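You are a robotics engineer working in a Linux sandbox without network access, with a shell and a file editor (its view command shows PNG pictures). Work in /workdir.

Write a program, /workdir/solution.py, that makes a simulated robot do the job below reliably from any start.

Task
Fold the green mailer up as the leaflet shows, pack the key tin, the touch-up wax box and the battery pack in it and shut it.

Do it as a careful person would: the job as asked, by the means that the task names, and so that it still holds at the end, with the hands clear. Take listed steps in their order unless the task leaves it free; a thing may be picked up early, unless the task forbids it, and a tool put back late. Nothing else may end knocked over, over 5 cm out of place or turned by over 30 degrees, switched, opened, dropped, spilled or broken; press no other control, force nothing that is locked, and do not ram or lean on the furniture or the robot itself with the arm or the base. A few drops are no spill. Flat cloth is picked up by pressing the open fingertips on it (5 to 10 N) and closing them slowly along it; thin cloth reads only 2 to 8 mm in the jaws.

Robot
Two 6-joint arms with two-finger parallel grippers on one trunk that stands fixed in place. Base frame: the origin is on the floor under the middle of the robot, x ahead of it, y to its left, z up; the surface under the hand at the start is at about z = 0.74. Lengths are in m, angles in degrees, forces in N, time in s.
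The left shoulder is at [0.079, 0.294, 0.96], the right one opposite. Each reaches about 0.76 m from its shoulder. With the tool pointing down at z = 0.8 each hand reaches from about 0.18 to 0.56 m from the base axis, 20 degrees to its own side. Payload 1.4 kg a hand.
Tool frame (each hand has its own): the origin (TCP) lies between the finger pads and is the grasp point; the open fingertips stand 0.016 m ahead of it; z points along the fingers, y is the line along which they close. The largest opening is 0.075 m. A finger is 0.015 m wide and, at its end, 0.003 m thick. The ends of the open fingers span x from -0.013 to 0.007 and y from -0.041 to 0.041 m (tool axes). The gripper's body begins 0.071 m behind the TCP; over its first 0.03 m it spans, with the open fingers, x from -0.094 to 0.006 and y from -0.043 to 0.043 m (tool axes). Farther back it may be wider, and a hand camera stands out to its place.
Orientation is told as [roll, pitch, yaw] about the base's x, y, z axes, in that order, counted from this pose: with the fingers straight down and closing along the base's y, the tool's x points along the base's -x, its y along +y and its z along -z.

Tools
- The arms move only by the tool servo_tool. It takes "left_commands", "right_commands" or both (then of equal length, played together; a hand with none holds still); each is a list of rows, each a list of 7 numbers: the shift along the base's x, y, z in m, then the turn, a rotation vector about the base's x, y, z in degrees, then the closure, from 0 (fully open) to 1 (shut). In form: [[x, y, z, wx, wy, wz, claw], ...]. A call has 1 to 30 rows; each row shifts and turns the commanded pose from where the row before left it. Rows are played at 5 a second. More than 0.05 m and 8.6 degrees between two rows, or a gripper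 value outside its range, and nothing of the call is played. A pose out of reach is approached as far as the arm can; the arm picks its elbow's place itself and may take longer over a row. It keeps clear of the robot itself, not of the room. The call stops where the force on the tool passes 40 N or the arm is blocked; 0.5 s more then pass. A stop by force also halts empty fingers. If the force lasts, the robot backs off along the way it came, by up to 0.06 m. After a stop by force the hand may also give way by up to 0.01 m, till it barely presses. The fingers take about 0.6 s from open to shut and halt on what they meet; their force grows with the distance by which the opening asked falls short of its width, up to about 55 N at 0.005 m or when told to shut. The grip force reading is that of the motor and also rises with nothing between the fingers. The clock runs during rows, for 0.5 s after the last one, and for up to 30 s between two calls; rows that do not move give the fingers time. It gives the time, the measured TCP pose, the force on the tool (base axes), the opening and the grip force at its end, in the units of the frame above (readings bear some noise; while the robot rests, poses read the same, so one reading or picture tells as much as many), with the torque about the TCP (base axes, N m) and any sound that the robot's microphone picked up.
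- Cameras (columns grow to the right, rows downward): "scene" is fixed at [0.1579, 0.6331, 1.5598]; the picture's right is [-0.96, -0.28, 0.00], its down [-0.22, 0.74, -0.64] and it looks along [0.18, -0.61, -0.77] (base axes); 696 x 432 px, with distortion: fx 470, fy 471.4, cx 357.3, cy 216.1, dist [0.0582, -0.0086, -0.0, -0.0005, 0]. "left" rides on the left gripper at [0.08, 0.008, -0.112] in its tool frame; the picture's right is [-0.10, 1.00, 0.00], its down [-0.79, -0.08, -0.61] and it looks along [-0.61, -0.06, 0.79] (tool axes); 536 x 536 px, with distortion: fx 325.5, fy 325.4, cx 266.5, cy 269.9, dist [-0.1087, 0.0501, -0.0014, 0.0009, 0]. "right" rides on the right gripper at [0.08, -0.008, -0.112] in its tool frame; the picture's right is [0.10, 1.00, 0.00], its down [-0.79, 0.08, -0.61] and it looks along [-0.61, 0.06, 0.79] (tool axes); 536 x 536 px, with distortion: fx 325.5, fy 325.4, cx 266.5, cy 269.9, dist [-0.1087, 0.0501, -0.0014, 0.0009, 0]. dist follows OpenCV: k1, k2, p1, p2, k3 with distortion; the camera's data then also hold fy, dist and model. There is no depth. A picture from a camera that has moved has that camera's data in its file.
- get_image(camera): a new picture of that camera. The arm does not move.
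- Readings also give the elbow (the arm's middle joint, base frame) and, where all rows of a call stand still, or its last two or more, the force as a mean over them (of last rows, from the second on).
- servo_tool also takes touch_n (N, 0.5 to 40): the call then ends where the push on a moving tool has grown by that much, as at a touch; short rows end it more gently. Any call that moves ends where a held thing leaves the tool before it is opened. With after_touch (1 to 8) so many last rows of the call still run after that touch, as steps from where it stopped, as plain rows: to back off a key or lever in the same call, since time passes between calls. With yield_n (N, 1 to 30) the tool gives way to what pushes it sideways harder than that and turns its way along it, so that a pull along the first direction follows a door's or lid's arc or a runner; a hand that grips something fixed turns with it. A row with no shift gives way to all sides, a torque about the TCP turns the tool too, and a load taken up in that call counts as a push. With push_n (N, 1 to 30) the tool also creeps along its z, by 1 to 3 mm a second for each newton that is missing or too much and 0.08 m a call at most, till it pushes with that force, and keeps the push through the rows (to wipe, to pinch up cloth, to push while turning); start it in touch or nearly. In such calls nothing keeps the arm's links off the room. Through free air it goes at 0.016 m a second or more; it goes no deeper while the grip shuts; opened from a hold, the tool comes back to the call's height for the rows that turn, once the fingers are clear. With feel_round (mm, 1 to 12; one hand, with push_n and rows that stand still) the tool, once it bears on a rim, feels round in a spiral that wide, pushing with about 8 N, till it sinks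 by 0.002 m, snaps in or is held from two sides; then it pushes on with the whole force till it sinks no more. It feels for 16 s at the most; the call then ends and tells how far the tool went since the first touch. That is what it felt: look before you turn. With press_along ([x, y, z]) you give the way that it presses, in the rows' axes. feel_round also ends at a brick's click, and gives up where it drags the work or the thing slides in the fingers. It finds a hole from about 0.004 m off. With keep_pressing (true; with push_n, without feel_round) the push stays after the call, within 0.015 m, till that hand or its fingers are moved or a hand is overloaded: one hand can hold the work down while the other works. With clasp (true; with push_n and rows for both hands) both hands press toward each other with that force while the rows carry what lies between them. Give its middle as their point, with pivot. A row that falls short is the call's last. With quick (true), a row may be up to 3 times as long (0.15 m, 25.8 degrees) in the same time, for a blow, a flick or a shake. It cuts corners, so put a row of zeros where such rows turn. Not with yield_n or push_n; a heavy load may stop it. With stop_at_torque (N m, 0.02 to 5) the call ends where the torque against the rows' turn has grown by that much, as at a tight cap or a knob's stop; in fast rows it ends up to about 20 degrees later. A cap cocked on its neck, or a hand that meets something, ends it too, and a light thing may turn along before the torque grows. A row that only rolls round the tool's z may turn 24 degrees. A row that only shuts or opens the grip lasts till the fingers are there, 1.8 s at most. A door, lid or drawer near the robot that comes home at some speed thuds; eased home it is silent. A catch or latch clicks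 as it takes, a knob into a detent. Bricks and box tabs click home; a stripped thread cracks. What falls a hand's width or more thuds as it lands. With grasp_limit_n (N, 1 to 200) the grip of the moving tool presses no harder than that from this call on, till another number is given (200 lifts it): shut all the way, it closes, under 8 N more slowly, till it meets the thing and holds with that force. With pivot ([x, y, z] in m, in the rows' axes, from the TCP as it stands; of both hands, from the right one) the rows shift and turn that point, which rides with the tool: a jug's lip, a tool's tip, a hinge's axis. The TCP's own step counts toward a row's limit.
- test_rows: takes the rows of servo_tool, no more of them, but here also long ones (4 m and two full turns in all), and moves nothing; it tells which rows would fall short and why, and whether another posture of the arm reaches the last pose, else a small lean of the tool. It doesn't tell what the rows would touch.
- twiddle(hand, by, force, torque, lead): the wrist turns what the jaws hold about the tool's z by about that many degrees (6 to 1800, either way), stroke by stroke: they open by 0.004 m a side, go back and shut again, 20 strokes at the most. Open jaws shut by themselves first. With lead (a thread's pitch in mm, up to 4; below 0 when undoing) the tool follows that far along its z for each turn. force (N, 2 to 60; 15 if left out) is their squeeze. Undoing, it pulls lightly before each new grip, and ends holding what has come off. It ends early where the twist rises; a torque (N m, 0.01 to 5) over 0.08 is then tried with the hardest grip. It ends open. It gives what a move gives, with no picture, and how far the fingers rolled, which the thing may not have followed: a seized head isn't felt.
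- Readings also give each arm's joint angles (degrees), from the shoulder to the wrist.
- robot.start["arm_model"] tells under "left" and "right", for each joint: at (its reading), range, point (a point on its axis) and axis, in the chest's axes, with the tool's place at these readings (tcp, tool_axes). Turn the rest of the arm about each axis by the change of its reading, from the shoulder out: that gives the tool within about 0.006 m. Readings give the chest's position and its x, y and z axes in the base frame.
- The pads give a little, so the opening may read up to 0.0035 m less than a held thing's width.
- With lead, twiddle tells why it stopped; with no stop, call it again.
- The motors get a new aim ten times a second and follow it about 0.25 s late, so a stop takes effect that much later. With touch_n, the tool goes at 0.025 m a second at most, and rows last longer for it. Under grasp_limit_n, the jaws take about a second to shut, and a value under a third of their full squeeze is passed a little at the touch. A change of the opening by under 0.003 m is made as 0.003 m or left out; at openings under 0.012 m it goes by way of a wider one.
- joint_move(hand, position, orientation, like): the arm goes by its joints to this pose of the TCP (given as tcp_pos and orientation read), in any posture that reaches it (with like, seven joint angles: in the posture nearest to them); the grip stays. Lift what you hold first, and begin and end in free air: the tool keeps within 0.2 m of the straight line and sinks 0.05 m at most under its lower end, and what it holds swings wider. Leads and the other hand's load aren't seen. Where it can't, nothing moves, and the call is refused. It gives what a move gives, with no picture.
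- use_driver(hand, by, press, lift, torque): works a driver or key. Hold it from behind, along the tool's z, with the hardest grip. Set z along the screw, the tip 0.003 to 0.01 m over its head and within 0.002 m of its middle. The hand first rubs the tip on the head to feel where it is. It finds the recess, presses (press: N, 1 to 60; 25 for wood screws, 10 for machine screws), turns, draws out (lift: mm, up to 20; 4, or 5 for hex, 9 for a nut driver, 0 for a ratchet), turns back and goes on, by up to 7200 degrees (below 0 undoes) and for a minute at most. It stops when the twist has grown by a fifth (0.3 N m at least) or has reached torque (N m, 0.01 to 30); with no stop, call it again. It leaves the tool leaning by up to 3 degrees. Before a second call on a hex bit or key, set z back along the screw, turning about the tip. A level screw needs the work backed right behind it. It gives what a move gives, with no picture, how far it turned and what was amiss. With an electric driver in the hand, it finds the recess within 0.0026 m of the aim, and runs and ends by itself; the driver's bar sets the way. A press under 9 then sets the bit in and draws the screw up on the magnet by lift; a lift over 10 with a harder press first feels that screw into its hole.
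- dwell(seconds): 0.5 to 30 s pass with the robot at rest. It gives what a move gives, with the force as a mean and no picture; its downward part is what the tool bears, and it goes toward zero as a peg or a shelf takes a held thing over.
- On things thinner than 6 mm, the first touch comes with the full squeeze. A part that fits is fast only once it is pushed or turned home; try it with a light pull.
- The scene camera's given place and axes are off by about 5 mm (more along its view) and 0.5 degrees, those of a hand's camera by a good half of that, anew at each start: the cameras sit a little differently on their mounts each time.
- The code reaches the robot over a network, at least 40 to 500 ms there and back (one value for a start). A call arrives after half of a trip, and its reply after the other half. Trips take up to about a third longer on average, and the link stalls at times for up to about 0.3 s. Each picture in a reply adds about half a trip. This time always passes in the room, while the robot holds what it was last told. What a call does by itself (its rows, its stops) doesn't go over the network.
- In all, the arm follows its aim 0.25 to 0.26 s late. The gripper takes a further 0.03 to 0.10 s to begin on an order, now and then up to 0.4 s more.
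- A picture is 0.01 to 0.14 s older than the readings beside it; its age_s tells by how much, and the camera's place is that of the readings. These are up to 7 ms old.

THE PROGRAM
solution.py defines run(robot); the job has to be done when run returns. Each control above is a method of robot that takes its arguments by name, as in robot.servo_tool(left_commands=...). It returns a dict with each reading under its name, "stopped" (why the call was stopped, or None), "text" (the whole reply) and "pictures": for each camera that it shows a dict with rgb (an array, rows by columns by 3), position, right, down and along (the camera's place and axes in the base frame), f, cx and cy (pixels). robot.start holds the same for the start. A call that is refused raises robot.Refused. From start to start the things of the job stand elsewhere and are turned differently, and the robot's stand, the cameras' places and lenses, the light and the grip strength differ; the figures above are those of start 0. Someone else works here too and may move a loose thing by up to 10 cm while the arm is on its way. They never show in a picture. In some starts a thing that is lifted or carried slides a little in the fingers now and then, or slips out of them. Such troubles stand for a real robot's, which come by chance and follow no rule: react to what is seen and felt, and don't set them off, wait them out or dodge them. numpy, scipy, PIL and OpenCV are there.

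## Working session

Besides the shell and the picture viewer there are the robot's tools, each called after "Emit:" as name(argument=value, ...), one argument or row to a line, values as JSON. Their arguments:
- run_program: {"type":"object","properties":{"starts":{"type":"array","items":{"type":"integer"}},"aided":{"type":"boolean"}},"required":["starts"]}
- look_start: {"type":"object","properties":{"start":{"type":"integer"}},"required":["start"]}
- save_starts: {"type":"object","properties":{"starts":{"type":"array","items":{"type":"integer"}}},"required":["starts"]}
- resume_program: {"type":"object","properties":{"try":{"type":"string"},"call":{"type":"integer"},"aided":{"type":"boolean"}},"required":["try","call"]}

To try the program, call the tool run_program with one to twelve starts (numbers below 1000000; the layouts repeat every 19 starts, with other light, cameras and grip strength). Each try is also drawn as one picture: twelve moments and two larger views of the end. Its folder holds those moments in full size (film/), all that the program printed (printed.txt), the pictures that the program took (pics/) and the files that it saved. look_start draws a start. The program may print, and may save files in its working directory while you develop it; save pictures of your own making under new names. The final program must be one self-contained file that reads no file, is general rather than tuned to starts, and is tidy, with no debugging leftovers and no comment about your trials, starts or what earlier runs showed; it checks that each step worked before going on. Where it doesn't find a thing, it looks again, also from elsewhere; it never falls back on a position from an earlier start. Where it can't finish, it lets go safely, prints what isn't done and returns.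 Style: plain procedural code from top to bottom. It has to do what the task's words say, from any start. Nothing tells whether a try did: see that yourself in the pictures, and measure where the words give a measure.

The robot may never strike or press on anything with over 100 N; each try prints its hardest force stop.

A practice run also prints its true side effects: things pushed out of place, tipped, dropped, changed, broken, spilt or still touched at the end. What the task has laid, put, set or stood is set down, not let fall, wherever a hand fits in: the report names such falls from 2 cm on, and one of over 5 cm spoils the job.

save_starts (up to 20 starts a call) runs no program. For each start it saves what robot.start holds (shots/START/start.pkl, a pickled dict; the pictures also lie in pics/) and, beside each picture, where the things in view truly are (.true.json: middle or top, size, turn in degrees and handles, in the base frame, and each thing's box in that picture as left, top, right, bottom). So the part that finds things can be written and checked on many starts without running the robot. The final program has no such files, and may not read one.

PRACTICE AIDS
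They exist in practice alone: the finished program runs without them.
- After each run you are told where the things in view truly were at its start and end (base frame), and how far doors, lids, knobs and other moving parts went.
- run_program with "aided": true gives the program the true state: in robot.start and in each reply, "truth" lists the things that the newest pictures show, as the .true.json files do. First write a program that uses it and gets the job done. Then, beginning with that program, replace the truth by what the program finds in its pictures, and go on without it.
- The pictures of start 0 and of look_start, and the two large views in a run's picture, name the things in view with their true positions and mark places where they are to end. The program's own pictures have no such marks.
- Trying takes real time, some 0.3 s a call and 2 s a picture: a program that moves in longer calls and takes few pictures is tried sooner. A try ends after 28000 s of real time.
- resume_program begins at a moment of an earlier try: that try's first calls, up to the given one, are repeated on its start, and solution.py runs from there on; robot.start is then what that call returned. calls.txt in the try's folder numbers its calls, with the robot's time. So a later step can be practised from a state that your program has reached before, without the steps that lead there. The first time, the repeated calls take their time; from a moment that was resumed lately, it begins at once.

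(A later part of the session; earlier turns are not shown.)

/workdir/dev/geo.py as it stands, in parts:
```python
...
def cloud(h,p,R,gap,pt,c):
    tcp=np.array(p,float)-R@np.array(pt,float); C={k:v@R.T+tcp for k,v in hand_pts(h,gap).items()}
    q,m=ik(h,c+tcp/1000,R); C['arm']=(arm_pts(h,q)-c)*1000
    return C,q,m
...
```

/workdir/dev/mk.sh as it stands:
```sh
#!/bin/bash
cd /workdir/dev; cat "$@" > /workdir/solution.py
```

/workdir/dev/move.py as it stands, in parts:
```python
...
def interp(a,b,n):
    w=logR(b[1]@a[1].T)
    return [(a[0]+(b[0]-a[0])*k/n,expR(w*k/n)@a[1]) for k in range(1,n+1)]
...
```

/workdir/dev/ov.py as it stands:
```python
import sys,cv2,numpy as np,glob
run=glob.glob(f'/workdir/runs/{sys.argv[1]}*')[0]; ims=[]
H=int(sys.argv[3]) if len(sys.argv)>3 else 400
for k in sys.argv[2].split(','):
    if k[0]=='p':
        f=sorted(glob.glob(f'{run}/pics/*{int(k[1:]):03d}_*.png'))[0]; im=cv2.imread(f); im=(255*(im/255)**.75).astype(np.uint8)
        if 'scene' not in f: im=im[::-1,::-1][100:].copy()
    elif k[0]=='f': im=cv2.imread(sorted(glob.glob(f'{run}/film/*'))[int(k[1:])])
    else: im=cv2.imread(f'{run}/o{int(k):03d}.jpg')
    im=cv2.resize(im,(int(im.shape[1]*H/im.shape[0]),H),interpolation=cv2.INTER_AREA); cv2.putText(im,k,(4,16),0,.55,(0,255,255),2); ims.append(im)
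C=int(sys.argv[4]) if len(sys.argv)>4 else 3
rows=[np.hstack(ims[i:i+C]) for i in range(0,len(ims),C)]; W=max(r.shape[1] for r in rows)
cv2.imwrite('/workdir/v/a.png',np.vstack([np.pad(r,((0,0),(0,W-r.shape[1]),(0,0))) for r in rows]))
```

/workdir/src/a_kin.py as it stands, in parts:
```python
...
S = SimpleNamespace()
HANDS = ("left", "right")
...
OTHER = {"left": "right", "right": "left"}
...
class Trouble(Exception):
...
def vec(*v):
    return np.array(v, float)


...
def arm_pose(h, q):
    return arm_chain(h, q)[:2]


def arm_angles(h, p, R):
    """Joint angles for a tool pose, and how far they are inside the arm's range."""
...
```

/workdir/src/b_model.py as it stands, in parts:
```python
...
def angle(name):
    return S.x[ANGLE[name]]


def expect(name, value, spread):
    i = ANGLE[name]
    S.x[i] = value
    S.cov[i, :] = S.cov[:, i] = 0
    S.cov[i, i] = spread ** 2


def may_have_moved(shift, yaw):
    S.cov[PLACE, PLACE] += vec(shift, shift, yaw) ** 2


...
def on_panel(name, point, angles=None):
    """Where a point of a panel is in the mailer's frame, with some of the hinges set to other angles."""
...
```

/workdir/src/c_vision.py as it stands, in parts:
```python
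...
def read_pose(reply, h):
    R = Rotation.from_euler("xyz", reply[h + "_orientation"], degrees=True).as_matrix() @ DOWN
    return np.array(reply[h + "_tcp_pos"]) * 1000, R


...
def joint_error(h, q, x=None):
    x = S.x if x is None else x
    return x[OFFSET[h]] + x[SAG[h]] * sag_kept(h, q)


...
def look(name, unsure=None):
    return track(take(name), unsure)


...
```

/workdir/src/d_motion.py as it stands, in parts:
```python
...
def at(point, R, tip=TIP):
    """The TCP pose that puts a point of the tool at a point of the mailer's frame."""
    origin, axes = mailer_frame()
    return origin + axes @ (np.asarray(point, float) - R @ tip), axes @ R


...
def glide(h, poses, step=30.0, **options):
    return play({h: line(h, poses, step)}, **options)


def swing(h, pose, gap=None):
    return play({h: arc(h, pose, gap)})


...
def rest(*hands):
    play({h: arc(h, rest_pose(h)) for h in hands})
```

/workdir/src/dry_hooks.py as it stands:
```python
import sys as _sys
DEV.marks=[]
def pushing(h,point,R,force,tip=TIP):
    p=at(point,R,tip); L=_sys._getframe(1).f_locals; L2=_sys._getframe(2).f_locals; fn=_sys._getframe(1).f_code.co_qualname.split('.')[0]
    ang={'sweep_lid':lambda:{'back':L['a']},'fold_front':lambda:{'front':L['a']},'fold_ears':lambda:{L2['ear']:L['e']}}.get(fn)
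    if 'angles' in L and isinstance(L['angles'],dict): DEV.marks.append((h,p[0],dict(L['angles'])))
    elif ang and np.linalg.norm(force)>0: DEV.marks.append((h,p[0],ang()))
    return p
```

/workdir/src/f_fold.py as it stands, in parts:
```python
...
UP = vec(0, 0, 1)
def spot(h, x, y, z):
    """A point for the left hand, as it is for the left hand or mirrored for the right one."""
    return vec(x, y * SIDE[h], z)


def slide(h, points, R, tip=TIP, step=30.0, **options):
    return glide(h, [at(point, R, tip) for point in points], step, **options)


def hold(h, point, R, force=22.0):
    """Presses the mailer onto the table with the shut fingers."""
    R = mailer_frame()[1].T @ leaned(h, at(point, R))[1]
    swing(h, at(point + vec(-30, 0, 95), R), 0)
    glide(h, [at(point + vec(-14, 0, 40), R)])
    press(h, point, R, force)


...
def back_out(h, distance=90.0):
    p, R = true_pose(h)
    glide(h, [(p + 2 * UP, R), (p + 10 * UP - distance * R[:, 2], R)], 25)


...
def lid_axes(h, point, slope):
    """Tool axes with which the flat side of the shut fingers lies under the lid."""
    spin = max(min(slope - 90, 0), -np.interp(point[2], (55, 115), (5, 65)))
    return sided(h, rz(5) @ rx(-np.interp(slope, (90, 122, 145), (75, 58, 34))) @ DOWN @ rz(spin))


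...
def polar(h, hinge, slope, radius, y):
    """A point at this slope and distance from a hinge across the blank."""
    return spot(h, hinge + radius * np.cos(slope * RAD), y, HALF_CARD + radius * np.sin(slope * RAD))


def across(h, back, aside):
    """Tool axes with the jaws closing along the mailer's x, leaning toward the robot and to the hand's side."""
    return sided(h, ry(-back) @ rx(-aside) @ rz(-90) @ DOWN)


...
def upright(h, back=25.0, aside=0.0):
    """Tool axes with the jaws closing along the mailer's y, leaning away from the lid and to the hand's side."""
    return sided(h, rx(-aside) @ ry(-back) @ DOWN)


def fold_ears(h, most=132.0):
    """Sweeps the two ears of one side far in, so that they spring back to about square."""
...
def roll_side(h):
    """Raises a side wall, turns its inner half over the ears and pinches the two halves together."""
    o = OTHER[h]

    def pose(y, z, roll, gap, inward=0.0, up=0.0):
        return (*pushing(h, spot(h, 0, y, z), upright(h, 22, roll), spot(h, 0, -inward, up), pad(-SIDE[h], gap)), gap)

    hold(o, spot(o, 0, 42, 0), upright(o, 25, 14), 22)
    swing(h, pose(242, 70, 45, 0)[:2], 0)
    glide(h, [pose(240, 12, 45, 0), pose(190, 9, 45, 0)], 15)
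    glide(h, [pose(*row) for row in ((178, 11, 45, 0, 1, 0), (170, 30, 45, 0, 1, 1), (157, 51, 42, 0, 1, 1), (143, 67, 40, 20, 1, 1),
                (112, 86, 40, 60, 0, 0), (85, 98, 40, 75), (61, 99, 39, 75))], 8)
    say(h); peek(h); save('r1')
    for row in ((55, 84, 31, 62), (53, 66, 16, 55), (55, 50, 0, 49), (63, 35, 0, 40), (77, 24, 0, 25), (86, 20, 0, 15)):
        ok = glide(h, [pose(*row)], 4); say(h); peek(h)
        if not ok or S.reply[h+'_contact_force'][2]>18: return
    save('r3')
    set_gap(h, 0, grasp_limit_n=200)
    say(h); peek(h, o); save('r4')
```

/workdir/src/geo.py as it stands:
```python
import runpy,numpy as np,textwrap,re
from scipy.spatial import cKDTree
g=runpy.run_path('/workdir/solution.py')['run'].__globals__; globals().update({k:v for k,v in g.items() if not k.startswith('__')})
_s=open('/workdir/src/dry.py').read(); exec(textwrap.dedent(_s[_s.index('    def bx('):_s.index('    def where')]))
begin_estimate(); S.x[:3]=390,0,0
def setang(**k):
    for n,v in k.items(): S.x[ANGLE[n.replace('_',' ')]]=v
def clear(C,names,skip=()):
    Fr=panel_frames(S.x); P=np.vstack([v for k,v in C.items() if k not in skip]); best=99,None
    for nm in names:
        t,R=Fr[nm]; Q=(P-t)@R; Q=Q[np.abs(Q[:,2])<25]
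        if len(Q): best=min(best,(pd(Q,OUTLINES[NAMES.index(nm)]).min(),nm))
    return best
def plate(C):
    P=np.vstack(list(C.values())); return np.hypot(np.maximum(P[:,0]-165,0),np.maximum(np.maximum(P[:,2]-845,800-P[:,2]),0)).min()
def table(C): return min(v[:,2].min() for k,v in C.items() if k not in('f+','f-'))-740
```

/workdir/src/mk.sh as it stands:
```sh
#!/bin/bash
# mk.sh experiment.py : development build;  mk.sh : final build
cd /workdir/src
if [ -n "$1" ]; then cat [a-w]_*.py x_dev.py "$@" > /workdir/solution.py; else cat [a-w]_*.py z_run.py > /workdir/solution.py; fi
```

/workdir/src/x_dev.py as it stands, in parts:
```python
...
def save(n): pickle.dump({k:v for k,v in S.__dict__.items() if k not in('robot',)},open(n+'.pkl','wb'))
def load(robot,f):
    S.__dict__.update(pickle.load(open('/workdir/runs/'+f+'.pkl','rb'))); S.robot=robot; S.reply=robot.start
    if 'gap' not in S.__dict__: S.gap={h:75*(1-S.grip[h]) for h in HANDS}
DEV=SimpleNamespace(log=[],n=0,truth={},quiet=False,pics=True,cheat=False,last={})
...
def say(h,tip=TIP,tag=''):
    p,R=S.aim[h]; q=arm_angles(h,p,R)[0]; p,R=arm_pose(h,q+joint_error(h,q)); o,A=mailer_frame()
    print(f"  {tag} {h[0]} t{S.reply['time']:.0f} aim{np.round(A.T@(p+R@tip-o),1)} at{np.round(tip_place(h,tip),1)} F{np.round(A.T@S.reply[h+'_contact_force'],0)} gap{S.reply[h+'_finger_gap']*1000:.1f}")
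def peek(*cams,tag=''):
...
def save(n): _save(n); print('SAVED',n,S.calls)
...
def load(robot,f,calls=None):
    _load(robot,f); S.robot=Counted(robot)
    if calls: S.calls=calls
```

View /workdir/v/a.png

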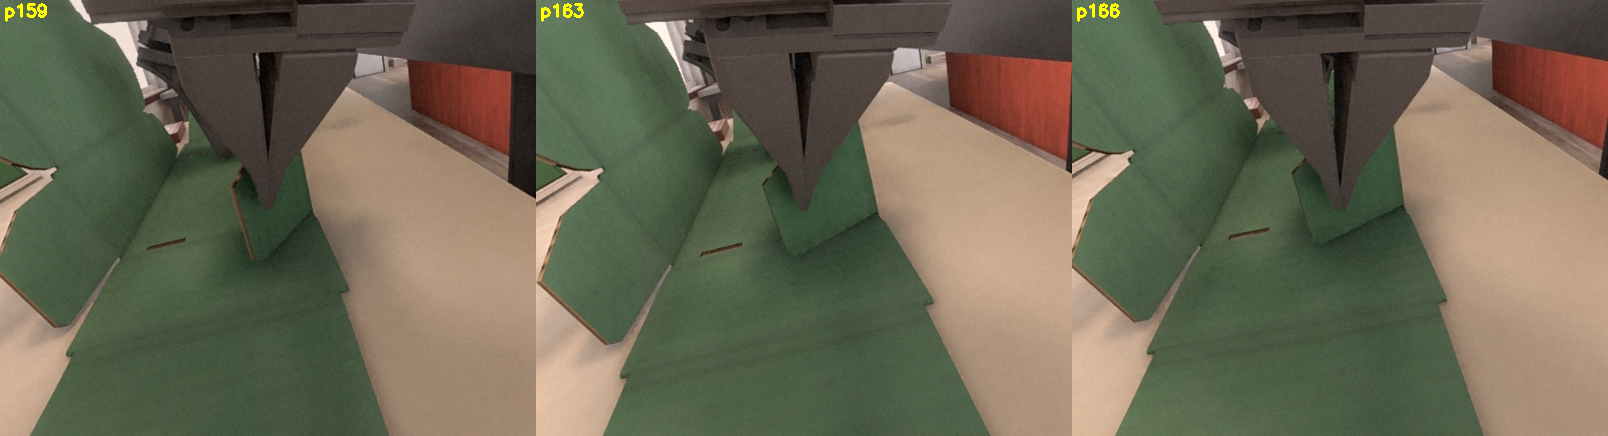

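View /workdir/v/leaf.png

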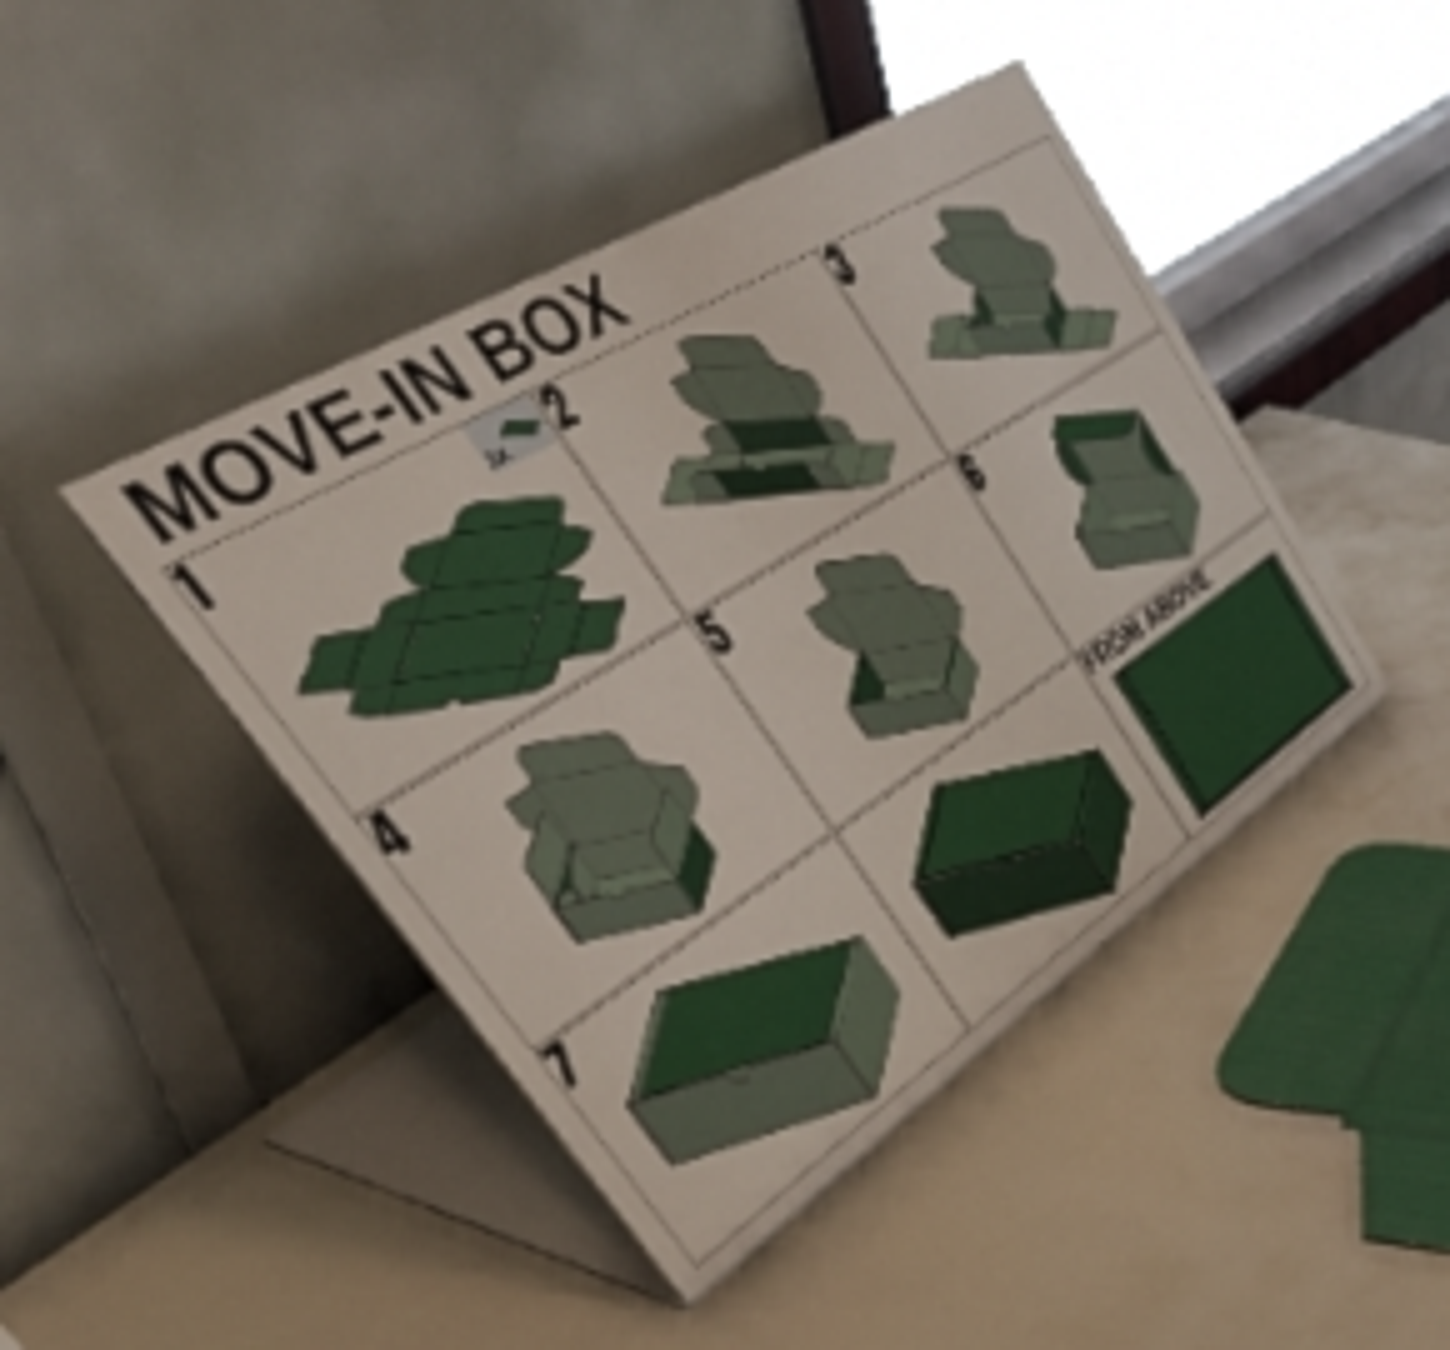

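```bash
cd /workdir/src; cat > t8.py <<'E'
from geo import *
import pickle
L=pickle.load(open('/workdir/runs/044_start3/log.pkl','rb'))
st=pickle.load(open('/workdir/runs/043_start3/g.pkl','rb'))
S.x=st['x']; S.seen_at=st['seen_at']; print(S.x[19:31])
for aim,r in L[-3:]:
    C={}
    for h in HANDS:
        q=arm_angles(h,*read_pose(r,h))[0]; C[h]=cloud(h,*arm_pose(h,q+joint_error(h,q)),0); print(h,q.round(0),r[h+'_elbow'])
    out=[]
    for a,P in C['left'].items():
        for b,Q in C['right'].items():
            out.append((round(cKDTree(P).query(Q)[0].min()),a,b))
    print(sorted(out)[:5], clear(C['left'],['lid','back','flap','left wing'],('f+','f-')), plate(C['left']))
E
python3 t8.py; tail -12 ../runs/044_start3/calls.txt | cut -c1-250
```

```text
[ 1.75 -0.83  1.06 -3.04  0.08  0.47 -1.32  0.22 -0.35  1.78  0.68 -1.24]
left [ 23.  14. 143.   1.  66. -58.] [0.1361, 0.2672, 1.217]
right [ 42.  32. 123.  -3.  98.  37.] [0.1799, -0.1939, 1.1839]
[(108, 'body', 'wrist'), (116, 'f+', 'body'), (116, 'f-', 'body'), (119, 'body', 'body'), (120, 'f+', 'wrist')] (99, None) 99.73103954332187
left [ 25.  15. 141.   1.  67. -57.] [0.1417, 0.262, 1.2151]
right [ 42.  32. 123.  -3.  98.  37.] [0.1799, -0.1939, 1.1839]
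[(100, 'body', 'wrist'), (107, 'f+', 'body'), (107, 'f-', 'body'), (110, 'body', 'body'), (111, 'f+', 'wrist')] (99, None) 105.60270786796445
left [ 25.  16. 140.   3.  69. -56.] [0.143, 0.26, 1.214]
right [ 42.  32. 123.  -3.  98.  37.] [0.1799, -0.1939, 1.1839]
[(98, 'body', 'wrist'), (103, 'f+', 'body'), (103, 'f-', 'body'), (106, 'body', 'body'), (108, 'f+', 'wrist')] (99, None) 106.29457831547629
121 205.8 s servo_tool
122 206.8 s servo_tool
123 207.0 s get_image
124 208.1 s servo_tool
125 209.0 s servo_tool
126 209.2 s get_image
127 210.2 s servo_tool
128 211.2 s servo_tool
129 211.4 s get_image
130 212.4 s servo_tool
131 213.6 s servo_tool
132 213.8 s get_image
```

```bash
cd /workdir; cat runs/043_start3/printed.txt | cut -c1-200; grep -n "def fold_ears" -A26 runs/037_start3/solution.py; grep -h "!!" runs/0[3-4]*/printed.txt | cut -c1-120
```

```text
   r t169 aim[-21.6 -84.8 -24.8] at[ 13.1 -60.2  -1.1] F[-5. -4. 31.] gap0.0
  159 l t178 aim[-14.3  70.6  11.3] at[-2.9 45.9 28.2] F[-6.  2. 22.] gap29.8
  TRUE  back=75 front=156 Lbe=-10 Lfe=-59 Rbe=-10 Rfe=-59 Rinn=33 x=367 y=18 yaw=5
  TRUE set Lfe=-28 Lwin=2 Rfe=-28
SAVED g 108
   r t195 aim[-34.8 -66.2 -17.5] at[ -6.7 -46.6   0.7] F[-2. -1. 27.] gap0.0
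 !! 203.1 stopped in row 22 (left hand): the force on the tool passed its limit  {}
   l t203 aim[-27.3 113.7  30.4] at[-27.3 113.7  30.4] F[0. 0. 2.] gap0.0
  TRUE  front=88 Lfe=81
   l t214 aim[34.4 65.9 37.7] at[32.7 60.9 38.3] F[-4.  2.  1.] gap0.0
  TRUE  back=67 front=79 Lbe=136 Lfe=62
  TRUE set Lbe=70
SAVED left 125
   l t231 aim[-30.9  69.2 -16. ] at[-5.5 40.6  1.6] F[-1.  2. 26.] gap0.0
 !! 238.6 stopped in row 19 (right hand): the force on the tool passed its limit {}
   r t239 aim[ -81.  -130.    53.7] at[ -81.  -130.    53.7] F[-1. -0.  0.] gap0.0
  TRUE  front=76 Rfe=-21 x=369
   r t251 aim[ 38.9 -66.3  36. ] at[ 45.3 -63.8  36.4] F[-4. -2.  2.] gap0.0
  TRUE  back=64 Rbe=141
  TRUE set Rbe=73 x=371
SAVED right 142
   l t268 aim[-31.1  73.7 -17.1] at[ 5.5 34.4  8. ] F[ 2. -2.  2.] gap0.0
Traceback (most recent call last):
  File "solution.py", line 1139, in run
    roll_side('right')
    ~~~~~~~~~^^^^^^^^^
  File "solution.py", line 1049, in roll_side
    hold(o, spot(o, 0, 42, 0), upright(o, 25, 14), 22)
    ~~~~^^^^^^^^^^^^^^^^^^^^^^^^^^^^^^^^^^^^^^^^^^^^^^
  File "solution.py", line 775, in hold
    press(h, point, R, force)
    ~~~~~^^^^^^^^^^^^^^^^^^^^
  File "solution.py", line 783, in press
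    raise Trouble("the %s hand found nothing to press on" % h)
<run_path>.Trouble: the left hand found nothing to press on
1005:def fold_ears(h, most=142.0):
1006-    """Sweeps the two ears of one side far in, so that they spring back to about square."""
1007-    for wall, s, back, aside in (("front", -1, 10, 33), ("back", 1, 20, 51)):
1008-        ear = "%s %s ear" % (h, wall)
1009-        hinge = on_panel(wall, spot(h, s * 93, 95.1, 0))
1010-
1011-        def pose(e, moment, radius=45.0, away=0.0):
1012-            along = spot(h, -s * np.sin(e * RAD), np.cos(e * RAD), 0)
1013-            behind = spot(h, s * np.cos(e * RAD), np.sin(e * RAD), 0)
1014-            R = across(h, back, np.interp(e, (35, 110), (aside, 33)))
1015-            return pushing(h, hinge + radius * along + (6 + away) * behind, R, -behind * moment / radius)
1016-
1017-        start = min(angle(ear), 0)
1018-        p, axes = pose(start, 0, 75, 14)
1019-        swing(h, (p + 50 * UP, axes), 0)
1020-        glide(h, [(p, axes), pose(start, 0, 46, 12)]
1021-              + [pose(e, crease_moment(57, e, start)) for e in np.linspace(start, most, 14)], 12)
1022-        expect(ear, 75, 8)
1023-        say(h); peek(h)
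1024-        p, axes = pose(70, 0, 44, 6)
1025-        glide(h, [pose(e, crease_moment(57, e, 80)) for e in np.linspace(most - 12, 80, 6)]
1026-              + [(p, axes), (p + spot(h, -15, 20, 70), axes)], 14)
1027-        may_have_moved(3, 1)
1028-        look(h, {ear: (45, 105)})
1029-
1030-
1031-def roll_side(h):
 !! 77.6 None {'left_mean force': [0.39, -0.29, -1.22], 'right_mean force': [3.0, 0.12, -1.0]}
 !! 116.1 stopped in row 4 (right hand): the force on the tool passed its limit at 40 N (the readings are from after the
 !! 117.8 stopped in row 4 (right hand): the force on the tool passed its limit at 40 N (the readings are from after the
 !! 119.3 stopped in row 5 (right hand): the force on the tool passed its limit at 40 N (the readings are from after the
 !! 121.8 None {'stops so far': '3, the hardest at 40 N'}
 !! 123.7 None {'stops so far': '3, the hardest at 40 N'}
 !! 125.3 None {'stops so far': '3, the hardest at 40 N'}
 !! 127.2 None {'stops so far': '3, the hardest at 40 N'}
 !! 128.8 None {'stops so far': '3, the hardest at 40 N'}
 !! 132.3 None {'stops so far': '3, the hardest at 40 N'}
 !! 135.0 None {'stops so far': '3, the hardest at 40 N'}
 !! 136.3 None {'stops so far': '3, the hardest at 40 N'}
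 !! 137.8 None {'stops so far': '3, the hardest at 40 N'}
 !! 139.2 None {'stops so far': '3, the hardest at 40 N'}
 !! 140.7 None {'stops so far': '3, the hardest at 40 N'}
 !! 142.1 None {'stops so far': '3, the hardest at 40 N'}
 !! 148.2 None {'stops so far': '3, the hardest at 40 N'}
 !! 151.4 None {'stops so far': '3, the hardest at 40 N'}
 !! 158.7 stopped in row 11 (left hand): the arm was blocked (arm near the robot {'left hand out of reach, approached as
 !! 160.6 None {'left hand out of reach, approached as far as the arm can': "row 4 (row 4: the arm would meet the robot'
 !! 172.3 None {'left hand out of reach, approached as far as the arm can': "row 10 (row 10: the arm would meet the robo
 !! 180.6 None {'right hand out of reach, approached as far as the arm can': "row 4 (row 4: the arm would meet the robot
 !! 175.5 None {'the right forearm leant on something, up to 7 N': ''}
 !! 178.4 None {'the right forearm leant on something, up to 4 N': ''}
 !! 296.2 stopped in row 5 (right hand): the force on the tool passed its limit  {}
 !! 203.1 stopped in row 22 (left hand): the force on the tool passed its limit  {}
 !! 238.6 stopped in row 19 (right hand): the force on the tool passed its limit {}
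 !! 213.6 stopped in row 1 (left hand): the force on the tool passed its limit a {}
```

```bash
cd /workdir; ls runs/043_start3/pics | grep png | tr '\n' ' '; ls runs/043_start3/film; sed -n '112,136p' runs/043_start3/calls.txt | tr '\n' ';'; python3 - <<'E'
import pickle
L=pickle.load(open('/workdir/runs/043_start3/log.pkl','rb'))
print(L[-1][1].keys())
E
```

```text
123_scene.png 129_left.png 131_left.png 134_left.png 137_scene.png 138_scene.png 145_left.png 147_left.png 151_left.png 153_left.png 156_scene.png 157_scene.png 164_right.png 166_right.png 169_right.png 172_right.png 175_scene.png 176_scene.png 00_117s.png
01_134s.png
02_147s.png
03_161s.png
04_182s.png
05_188s.png
06_203s.png
07_214s.png
08_225s.png
09_255s.png
10_261s.png
11_269s.png
112 198.1 s servo_tool;113 203.1 s servo_tool;114 203.2 s get_image;115 207.1 s servo_tool;116 207.3 s get_image;117 209.2 s servo_tool;118 214.4 s servo_tool;119 214.7 s get_image;120 218.6 s servo_tool;121 218.8 s get_image;122 221.1 s servo_tool;123 224.3 s servo_tool;124 224.5 s get_image;125 224.8 s get_image;126 227.7 s servo_tool;127 228.9 s servo_tool;128 231.2 s servo_tool;129 234.2 s servo_tool;130 238.6 s servo_tool;131 238.8 s get_image;132 243.3 s servo_tool;133 243.5 s get_image;134 245.6 s servo_tool;135 250.9 s servo_tool;136 251.1 s get_image;dict_keys(['stopped', 'time', 'left_tcp_pos', 'left_orientation', 'left_contact_force', 'left_ft_torque', 'left_finger_gap', 'left_grasp_force', 'left_joint angles', 'left_elbow', 'right_tcp_pos', 'right_orientation', 'right_contact_force', 'right_ft_torque', 'right_finger_gap', 'right_grasp_force', 'right_joint angles', 'right_elbow', "left joints allow a turn about the tool's z of", 'chest position', 'chest axes', 'stops so far'])
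```

```bash
cd /workdir; python3 dev/ov.py 043 p145,p164,f6 436 3; for f in runs/04[34]_start3/pics/{145_left,164_right,163_left,166_left}.json; do [ -f $f ] && python3 -c "
import json,sys; d=json.load(open('$f')); print({k:d[k] for k in d if k in('position','along','age_s')})"; done
```

```text
{'position': [0.318, 0.2582, 0.8451], 'along': [0.1003, -0.8886, -0.4476], 'age_s': 0.111}
{'position': [0.3299, -0.2529, 0.8505], 'along': [-0.1583, 0.9426, -0.2942], 'age_s': 0.108}
{'position': [0.3207, 0.2677, 0.836], 'along': [0.0755, -0.9254, -0.3714], 'age_s': 0.115}
{'position': [0.3155, 0.2669, 0.8434], 'along': [0.0911, -0.8946, -0.4374], 'age_s': 0.095}
```

View /workdir/v/a.png

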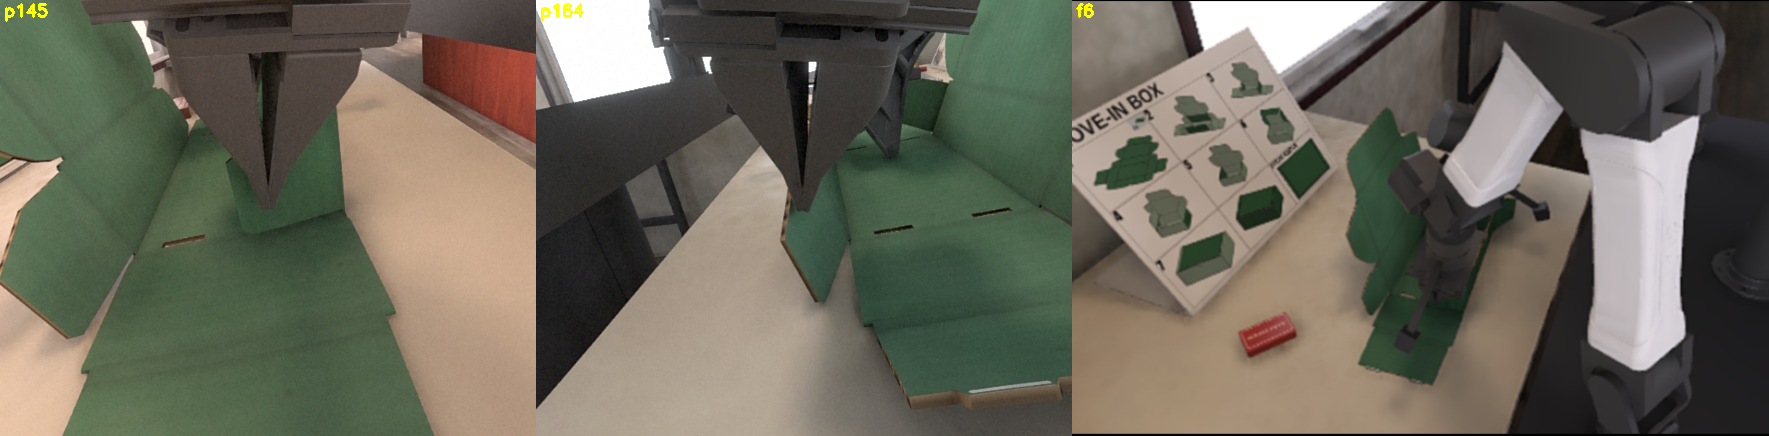

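```bash
cd /workdir/src; python3 - <<'E'
s=open('f_fold.py').read()
a=s.index('def fold_ears'); b=s.index('def roll_side')
s=s[:a]+'''def fold_ears(h, most=142.0):
    """Sweeps the two ears of one side far in, so that they spring back to about square. The finger's height
    keeps the wall short of upright meanwhile, or the ear would dig into the card below it."""
    for wall, s, back, aside in (("front", -1, 10, 36), ("back", 1, 20, 51)):
        ear = "%s %s ear" % (h, wall)

        def pose(e, force, slope, radius=45.0, away=0.0):
            angles = {ear: e, wall: slope}
            point, behind = (on_panel(ear, spot(h, s * 89, 95.1 + radius, -d - away), angles) for d in (7, 8))
            R = across(h, back, np.interp(e, (60, 115), (aside, 33)))
            return pushing(h, point, R, (point - behind) * force)

        start, slope = min(angle(ear), 0), angle(wall)
        p, axes = pose(start, 0, slope, 75, 22)
        swing(h, (p + 50 * UP, axes), 0)
        glide(h, [(p, axes), pose(start, 0, slope, 46, 18)], 14)
        for part in np.split(np.linspace(start, most, 15),3):
            ok=glide(h, [pose(e, np.interp(e - start, (0, 25), (0, 4)), np.interp(e, (20, 80), (87, 80))) for e in part], 12)
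            say(h); peek(h)
            if not ok: raise Trouble('x')
        expect(ear, 75, 8)
        p, axes = pose(62, 0, 84, 44, 6)
        glide(h, [pose(e, np.interp(e, (80, most), (0, 3)), 86) for e in np.linspace(most - 12, 72, 6)]
              + [(p, axes), (p + spot(h, -15, 20, 70), axes)], 14)
        may_have_moved(3, 1)
        peek(h)
        look(h, {ear: (45, 105)})


'''+s[b:]
open('f_fold.py','w').write(s)
E
cat > e8.py <<'E'
def run(robot):
    load(robot,'043_start3/g',108); DEV.cheat=True; DEV.quiet=True
    for h in HANDS:
        hold(OTHER[h],spot(h,0,-40,0),upright(OTHER[h],27,10)); fold_ears(h); back_out(OTHER[h]); rest(*HANDS); peek('scene',tag='set'); look('scene'); save(h)
E
./mk.sh e8.py; python3 dry.py 3 -f
```

```text
3 dry ok 75 35
   >run[hold(OTHER[h],spot(h,0,-40,0),upri] r.f+/base:0 r.f-/base:-0 l.f+/base:-0 l.f-/base:0
   >fold_ears[glide(h, [(p, axes), pose(start, 0] l.body/plate:5 l.cam/table:17 l.f-/Lbe:-0 r.cam/table:17 r.f+/Rbe:-0
   >fold_ears[ok=glide(h, [pose(e, np.interp(e -] l.f+/Lfe:-1 l.f-/Lfe:-1 l.f+/Lbe:-1 l.f-/Lbe:-1 l.cam/table:22 l.body/Lwin:7 r.f-/Rfe:-1 r.f+/Rfe:-1 r.f+/Rbe:-1 r.f-/Rbe:-1 r.cam/table:22 r.body/Rwin:7
   >fold_ears[glide(h, [pose(e, np.interp(e, (80] l.f+/Lfe:-1 l.f-/Lfe:-1 l.f+/Lbe:1 l.f-/Lbe:0 r.f+/Rfe:-1 r.f-/Rfe:-1 r.f+/Rbe:0 r.f-/Rbe:1
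   >back_out[glide(h, [(p + 2 * UP, R), (p + 10] r.f+/base:2 r.f-/base:2 l.f+/base:2 l.f-/base:2
```

```bash
cd /workdir/src; sed -i 's/pose(start, 0, slope, 75, 22)/pose(start, 0, slope, 75, 19 + 7 * s)/; s/pose(start, 0, slope, 46, 18)/pose(start, 0, slope, 46, 18 + 5 * s)/' f_fold.py; ./mk.sh e8.py; python3 dry.py 3 -f | sed -n 3p
```

```text
   >fold_ears[glide(h, [(p, axes), pose(start, 0] l.body/plate:13 l.cam/table:16 l.f-/Lbe:3 l.body/Lwin:5 r.cam/table:16 r.f+/Rbe:3 r.body/Rwin:6
```

Emit:
resume_program(
  try="043_start3",
  call=108,
  aided=true,
)

```text
start 3: the program ran to its end; ended at 278 s after 58 calls; force stops 0; side effects: none; picture: runs/045_start3/film.png
truly, at the start (base frame, m): green mailer middle [0.325, -0.006, 0.741], turned -79.0 degrees; key tin middle [0.537, 0.262, 0.748], turned -125.0 degrees; green mailer inside top [0.329, -0.005, 0.743], turned -79.0 degrees; touch-up wax box middle [0.478, -0.2, 0.748], turned 99.0 degrees; battery pack middle [0.559, -0.153, 0.749], turned -157.0 degrees; green mailer left back ear middle [0.39, 0.13, 0.741], turned to 0.0 degrees (shut 90.0, open 0.0); green mailer left wall top middle [0.294, 0.156, 0.741], turned to 0.0 degrees (shut 90.0, open 0.0); green mailer left inner wall middle [0.287, 0.19, 0.741], turned to 0.0 degrees (shut 90.0, open 0.0); green mailer left outer wall middle [0.3, 0.122, 0.741], turned to -0.0 degrees (shut 90.0, open 0.0); green mailer left lid wing middle [0.481, 0.136, 0.741], turned to 0.0 degrees (shut 90.0, open 0.0); green mailer left front ear middle [0.215, 0.096, 0.741], turned to -0.0 degrees (shut 90.0, open 0.0); green mailer back wall middle [0.414, 0.011, 0.741], turned to -0.0 degrees (shut 90.0, open 0.0); green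 mailer lid middle [0.501, 0.028, 0.741], turned to -0.0 degrees (shut 90.0, open 0.0); green mailer front wall middle [0.236, -0.023, 0.741], turned to 0.0 degrees (shut 90.0, open 0.0); green mailer tuck flap middle [0.585, 0.044, 0.741], turned to -0.0 degrees (shut 90.0, open 0.0); green mailer right back ear middle [0.435, -0.108, 0.741], turned to 0.0 degrees (shut 90.0, open 0.0)
truly, at the end (base frame, m): green mailer middle [0.367, 0.018, 0.741], turned -85.0 degrees; key tin middle [0.537, 0.262, 0.748], turned -125.0 degrees; green mailer inside top [0.371, 0.019, 0.743], turned -85.0 degrees; touch-up wax box middle [0.478, -0.2, 0.748], turned 99.0 degrees; green mailer left inner wall middle [0.348, 0.216, 0.742], turned to 0.1 degrees (shut 90.0, open 0.0); green mailer right inner wall middle [0.386, -0.175, 0.759], turned to 32.7 degrees (shut 90.0, open 0.0); green mailer left wall top middle [0.351, 0.182, 0.742], turned to 0.1 degrees (shut 90.0, open 0.0); green mailer right wall top middle [0.383, -0.146, 0.742], turned to 0.4 degrees (shut 90.0, open 0.0); green mailer left lid wing middle [0.465, 0.138, 0.852], turned to 1.8 degrees (shut 90.0, open 0.0); green mailer left front ear middle [0.315, 0.115, 0.777], turned to 75.3 degrees (shut 90.0, open 0.0); green mailer left outer wall middle [0.355, 0.148, 0.742], turned to 0.1 degrees (shut 90.0, open 0.0); green mailer right front ear middle [0.335, -0.086, 0.777], turned to 77.8 degrees (shut 90.0, open 0.0); green mailer left back ear middle [0.406, 0.125, 0.779], turned to 72.6 degrees (shut 90.0, open 0.0); green mailer right outer wall middle [0.379, -0.111, 0.742], turned to 0.0 degrees (shut 90.0, open 0.0); green mailer right lid wing middle [0.487, -0.081, 0.852], turned to 0.0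 degrees (shut 90.0, open 0.0); green mailer right back ear middle [0.426, -0.08, 0.779], turned to 70.9 degrees (shut 90.0, open 0.0)
truly, parts that move: green mailer left back ear turns from 90 (shut) to 0 (open) degrees: 0 at the start, -9.9 to 140.6 on the way, 72.6 at the end; green mailer left wall top turns from 90 (shut) to 0 (open) degrees: 0 at the start, 0 to 0.1 on the way, 0.1 at the end; green mailer left inner wall turns from 90 (shut) to 0 (open) degrees: 0 at the start, 0 to 0.1 on the way, 0.1 at the end; green mailer left outer wall turns from 90 (shut) to 0 (open) degrees: -0 at the start, -0 to 0.1 on the way, 0.1 at the end; green mailer left lid wing turns from 90 (shut) to 0 (open) degrees: 0 at the start, 0 to 1.9 on the way, 1.8 at the end; green mailer left front ear turns from 90 (shut) to 0 (open) degrees: -0 at the start, -28.5 to 145.2 on the way, 75.3 at the end; green mailer back wall turns from 90 (shut) to 0 (open) degrees: -0 at the start, -0 to 92.3 on the way, 65.3 at the end; green mailer lid turns from 90 (shut) to 0 (open) degrees: -0 at the start, -0 to 1 on the way, 0.3 at the end
   r t195 aim[-34.8 -66.2 -17.5] at[ -7.  -46.4   0.4] F[-2. -2. 28.] gap0.0
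   l t202 aim[-35.5 134.3  39.3] at[-38.5 136.4  36.4] F[-4.  1. -1.] gap0.0
  TRUE  back=75 front=88 Lbe=-10 Lfe=40 Rbe=-10 Rfe=-28 Rinn=33 x=367 y=18 yaw=5
   l t205 aim[-16.7  98.7  44.7] at[-14.8 101.1  43.7] F[-3.  3.  1.] gap0.0
  TRUE  front=81 Lfe=91 Lwin=2
   l t207 aim[-41.9  60.2  35.6] at[-38.4  60.   37.7] F[-3.  2.  3.] gap0.0
  TRUE  front=79 Lfe=145
  TRUE  Lfe=75
   l t218 aim[ 29.8 131.5  31.3] at[ 32.7 133.4  31.5] F[ 5.  1. -2.] gap0.0
  TRUE  back=92 Lbe=39
   l t220 aim[20.4 94.9 44.1] at[20.2 97.2 41.2] F[-0.  1. -3.] gap0.0
  TRUE  back=77 Lbe=92
   l t222 aim[42.5 56.4 45.4] at[42.1 57.  45.2] F[-3.  3.  2.] gap0.0
  TRUE  back=64 Lbe=141
  TRUE  Lbe=73
  TRUE set 
SAVED left 137
   l t239 aim[-30.7  69.3 -15.9] at[-7.3 46.3  1.1] F[-3.  1. 26.] gap0.0
   r t247 aim[ -35.2 -135.6   38.8] at[ -40.  -138.6   38. ] F[-5.  0.  1.] gap0.0
  TRUE  front=84 Rfe=32
   r t249 aim[-17.5 -99.6  43.8] at[ -19.  -102.7   44.5] F[-0. -2.  1.] gap0.0
  TRUE  Rfe=85
   r t251 aim[-43.3 -60.2  34.9] at[-42.7 -61.1  38.1] F[ 2. -1.  2.] gap0.0
  TRUE  front=75 Rfe=150
  TRUE  Rfe=78
   r t262 aim[  29.8 -130.9   31.3] at[  33.2 -135.3   29.3] F[ 6. -1. -4.] gap0.0
  TRUE  back=79 Rbe=45
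   r t264 aim[ 19.5 -95.2  43.2] at[ 18.9 -97.6  41.8] F[ 1. -1. -3.] gap0.0
  TRUE  back=78 Rbe=91
   r t267 aim[ 42.8 -57.1  45.2] at[ 40.4 -59.1  45.2] F[-4. -3.  2.] gap0.0
  TRUE  back=65 Rbe=137
  TRUE  Rbe=71
  TRUE set 
SAVED right 166
```

```bash
cd /workdir/src; python3 - <<'E'
s=open('f_fold.py').read()
s=s.replace('''        for part in np.split(np.linspace(start, most, 15),3):
            ok=glide(h, [pose(e, np.interp(e - start, (0, 25), (0, 4)), np.interp(e, (20, 80), (87, 80))) for e in part], 12)
            say(h); peek(h)
            if not ok: raise Trouble('x')
''','''        glide(h, [pose(e, np.interp(e - start, (0, 25), (0, 4)), np.interp(e, (20, 80), (87, 80)))
                  for e in np.linspace(start, most, 15)], 12)
        say(h); peek(h)
''')
a=s.index('def roll_side')
s=s[:a]+'''def right_walls(h):
    """Nudges the back and the front wall upright again."""
    def back(a, force, y=60):
        point = polar(h, 59, a, 110, y)
        return pushing(h, point, lid_axes(h, point, 90), vec(-force, 0, 0))

    swing(h, back(48, 0, 190), 0)
    glide(h, [back(48, 0), back(60, 0), back(75, 1), back(90, 2)], 16)
    peek('scene')
    glide(h, [back(75, 0), back(55, 0), back(55, 0, 200)], 18)
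    R = across(h, 20, 33)
    swing(h, at(spot(h, -100, 150, 130), R))
    slide(h, [spot(h, -100, 65, 90), spot(h, -100, 65, 42)], R)
    glide(h, [pushing(h, spot(h, x, 65, 42), R, vec(force, 0, 0)) for x, force in ((-78, 0), (-61, 4))], 8)
    peek(h)
    slide(h, [spot(h, -80, 65, 42), spot(h, -100, 65, 50), spot(h, -100, 150, 130)], R, step=15)


'''+s[a:]
s=s.replace("    hold(o, spot(o, 0, 42, 0), upright(o, 25, 14), 22)\n","")
s=s.replace("if not ok or S.reply[h+'_contact_force'][2]>18: return","if not ok or S.reply[h+'_contact_force'][2]>28: return")
open('f_fold.py','w').write(s)
E
cat > e7.py <<'E'
def run(robot):
    load(robot,'045_start3/right',166); DEV.cheat=True; DEV.quiet=True
    h='right'; o='left'
    hold(o, spot(o, 0, 42, 0), upright(o, 25, 14), 22)
    right_walls(h); peek('scene',tag='set'); save('w')
    roll_side(h)
E
./mk.sh e7.py; python3 dry.py 3 -c
```

```text
3 dry ok 46 21
   >run[hold(o, spot(o, 0, 42, 0), upright] l.body/Lfe:5
   >right_walls[glide(h, [back(48, 0), back(60, 0)] r.body/Rwin:-1
   >right_walls[glide(h, [back(75, 0), back(55, 0)] r.body/Rwin:-0
```

```bash
cd /workdir/src; sed -i 's/hold(o, spot(o, 0, 42, 0), upright(o, 25, 14), 22)/hold(o, spot(o, 0, 40, 0), upright(o, 25, 5), 22)/' e7.py; ./mk.sh e7.py; python3 dry.py 3 -c
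```

```text
3 dry ok 46 21
   >right_walls[glide(h, [back(48, 0), back(60, 0)] r.body/Rwin:-1
   >right_walls[glide(h, [back(75, 0), back(55, 0)] r.body/Rwin:-0
   >roll_side[ok = glide(h, [pose(*row)], 4); sa] l.wrist~r.body:28 l.wrist~r.wrist:13
   >roll_side[set_gap(h, 0, grasp_limit_n=200)] l.wrist~r.wrist:15
```

Emit:
resume_program(
  try="045_start3",
  call=166,
  aided=true,
)

```text
start 3: the program ran to its end; ended at 326 s after 27 calls; force stops 0; side effects: kit box is still touched; kit box right side is still touched; kit box right inner is still touched; picture: runs/046_start3/film.png
truly, at the start (base frame, m): green mailer middle [0.325, -0.006, 0.741], turned -79.0 degrees; key tin middle [0.537, 0.262, 0.748], turned -125.0 degrees; green mailer inside top [0.329, -0.005, 0.743], turned -79.0 degrees; touch-up wax box middle [0.478, -0.2, 0.748], turned 99.0 degrees; battery pack middle [0.559, -0.153, 0.749], turned -157.0 degrees; green mailer left back ear middle [0.39, 0.13, 0.741], turned to 0.0 degrees (shut 90.0, open 0.0); green mailer left wall top middle [0.294, 0.156, 0.741], turned to 0.0 degrees (shut 90.0, open 0.0); green mailer left inner wall middle [0.287, 0.19, 0.741], turned to 0.0 degrees (shut 90.0, open 0.0); green mailer left outer wall middle [0.3, 0.122, 0.741], turned to -0.0 degrees (shut 90.0, open 0.0); green mailer left lid wing middle [0.481, 0.136, 0.741], turned to 0.0 degrees (shut 90.0, open 0.0); green mailer left front ear middle [0.215, 0.096, 0.741], turned to -0.0 degrees (shut 90.0, open 0.0); green mailer back wall middle [0.414, 0.011, 0.741], turned to -0.0 degrees (shut 90.0, open 0.0); green mailer lid middle [0.501, 0.028, 0.741], turned to -0.0 degrees (shut 90.0, open 0.0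); green mailer front wall middle [0.236, -0.023, 0.741], turned to 0.0 degrees (shut 90.0, open 0.0); green mailer tuck flap middle [0.585, 0.044, 0.741], turned to -0.0 degrees (shut 90.0, open 0.0); green mailer right back ear middle [0.435, -0.108, 0.741], turned to 0.0 degrees (shut 90.0, open 0.0)
truly, at the end (base frame, m): green mailer middle [0.369, 0.021, 0.741], turned -83.0 degrees; key tin middle [0.537, 0.262, 0.748], turned -125.0 degrees; green mailer inside top [0.373, 0.021, 0.743], turned -83.0 degrees; touch-up wax box middle [0.478, -0.2, 0.748], turned 98.0 degrees; battery pack middle [0.559, -0.153, 0.749], turned -157.0 degrees; green mailer right inner wall middle [0.378, -0.053, 0.789], turned to 114.3 degrees (shut 90.0, open 0.0); green mailer right wall top middle [0.381, -0.076, 0.808], turned to 20.0 degrees (shut 90.0, open 0.0); green mailer right outer wall middle [0.381, -0.077, 0.773], turned to 89.9 degrees (shut 90.0, open 0.0); green mailer right front ear middle [0.341, -0.078, 0.777], turned to 89.8 degrees (shut 90.0, open 0.0); green mailer right back ear middle [0.424, -0.069, 0.778], turned to 89.5 degrees (shut 90.0, open 0.0); green mailer left front ear middle [0.317, 0.117, 0.777], turned to 75.3 degrees (shut 90.0, open 0.0); green mailer front wall middle [0.304, 0.013, 0.772], turned to 77.3 degrees (shut 90.0, open 0.0); green mailer left back ear middle [0.402, 0.128, 0.778], turned to 72.5 degrees (shut 90.0, open 0.0); green mailer left outer wall middle [0.354, 0.15, 0.742], turned to 0.1 degrees (shut 90.0, open 0.0); green mailer back wall middle [0.438, 0.029, 0.771], turned to 71.2 degrees (shut 90.0, open 0.0); green mailer right lid wing middle [0.478, -0.078, 0.857], turned to 1.4 degrees (shut 90.0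, open 0.0)
truly, parts that move: green mailer left back ear turns from 90 (shut) to 0 (open) degrees: 0 at the start, -9.9 to 140.6 on the way, 72.5 at the end; green mailer left wall top turns from 90 (shut) to 0 (open) degrees: 0 at the start, 0 to 0.1 on the way, 0.1 at the end; green mailer left inner wall turns from 90 (shut) to 0 (open) degrees: 0 at the start, 0 to 0.1 on the way, 0.1 at the end; green mailer left outer wall turns from 90 (shut) to 0 (open) degrees: -0 at the start, -0 to 0.1 on the way, 0.1 at the end; green mailer left lid wing turns from 90 (shut) to 0 (open) degrees: 0 at the start, 0 to 1.9 on the way, 1.8 at the end; green mailer left front ear turns from 90 (shut) to 0 (open) degrees: -0 at the start, -28.5 to 145.2 on the way, 75.3 at the end; green mailer back wall turns from 90 (shut) to 0 (open) degrees: -0 at the start, -0 to 92.4 on the way, 71.2 at the end; green mailer lid turns from 90 (shut) to 0 (open) degrees: -0 at the start, -0 to 1.2 on the way, 1.2 at the end
   l t284 aim[-26.8  63.3 -12.7] at[-6.9 45.9 -0. ] F[-2. -0. 28.] gap0.0
  TRUE  back=92 front=75 Lbe=73 Lfe=75 Rbe=71 Rfe=78 Rwin=8 x=369 y=21 yaw=7
  TRUE  back=78 front=92 Rinn=32
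  TRUE set front=81 Lwin=2
SAVED w 179
   r t317 aim[  0.  -90.1  75.4] at[ -1.1 -91.   76.8] F[ 1. -1.  1.] gap75.0
  TRUE  back=70 front=77 Rbe=90 Rfe=90 Rinn=47 Rwin=1 Rout=90 Rtop=6
SAVED r1 183
   r t318 aim[  0.  -81.6  68. ] at[ -0.1 -81.5  71.6] F[-4. -3.  2.] gap62.3
  TRUE  Rbe=91 Rinn=61 Rtop=11
   r t320 aim[  0.  -79.4  58.4] at[  1.1 -76.8  61.5] F[-2. -2.  3.] gap55.5
  TRUE  Rinn=84 Rtop=14
   r t322 aim[ -0.  -79.5  50. ] at[  1.8 -77.5  52.9] F[-2. -2.  3.] gap49.3
  TRUE  Rbe=89 Rinn=107
   r t324 aim[ -0. -83.  35.] at[  3.5 -77.2  43.3] F[-3.  0. 16.] gap40.9
  TRUE  Rinn=115
   r t326 aim[ -0.  -89.5  24. ] at[  1.8 -82.3  37.5] F[-9. -3. 34.] gap33.5
  TRUE  Rtop=19
```

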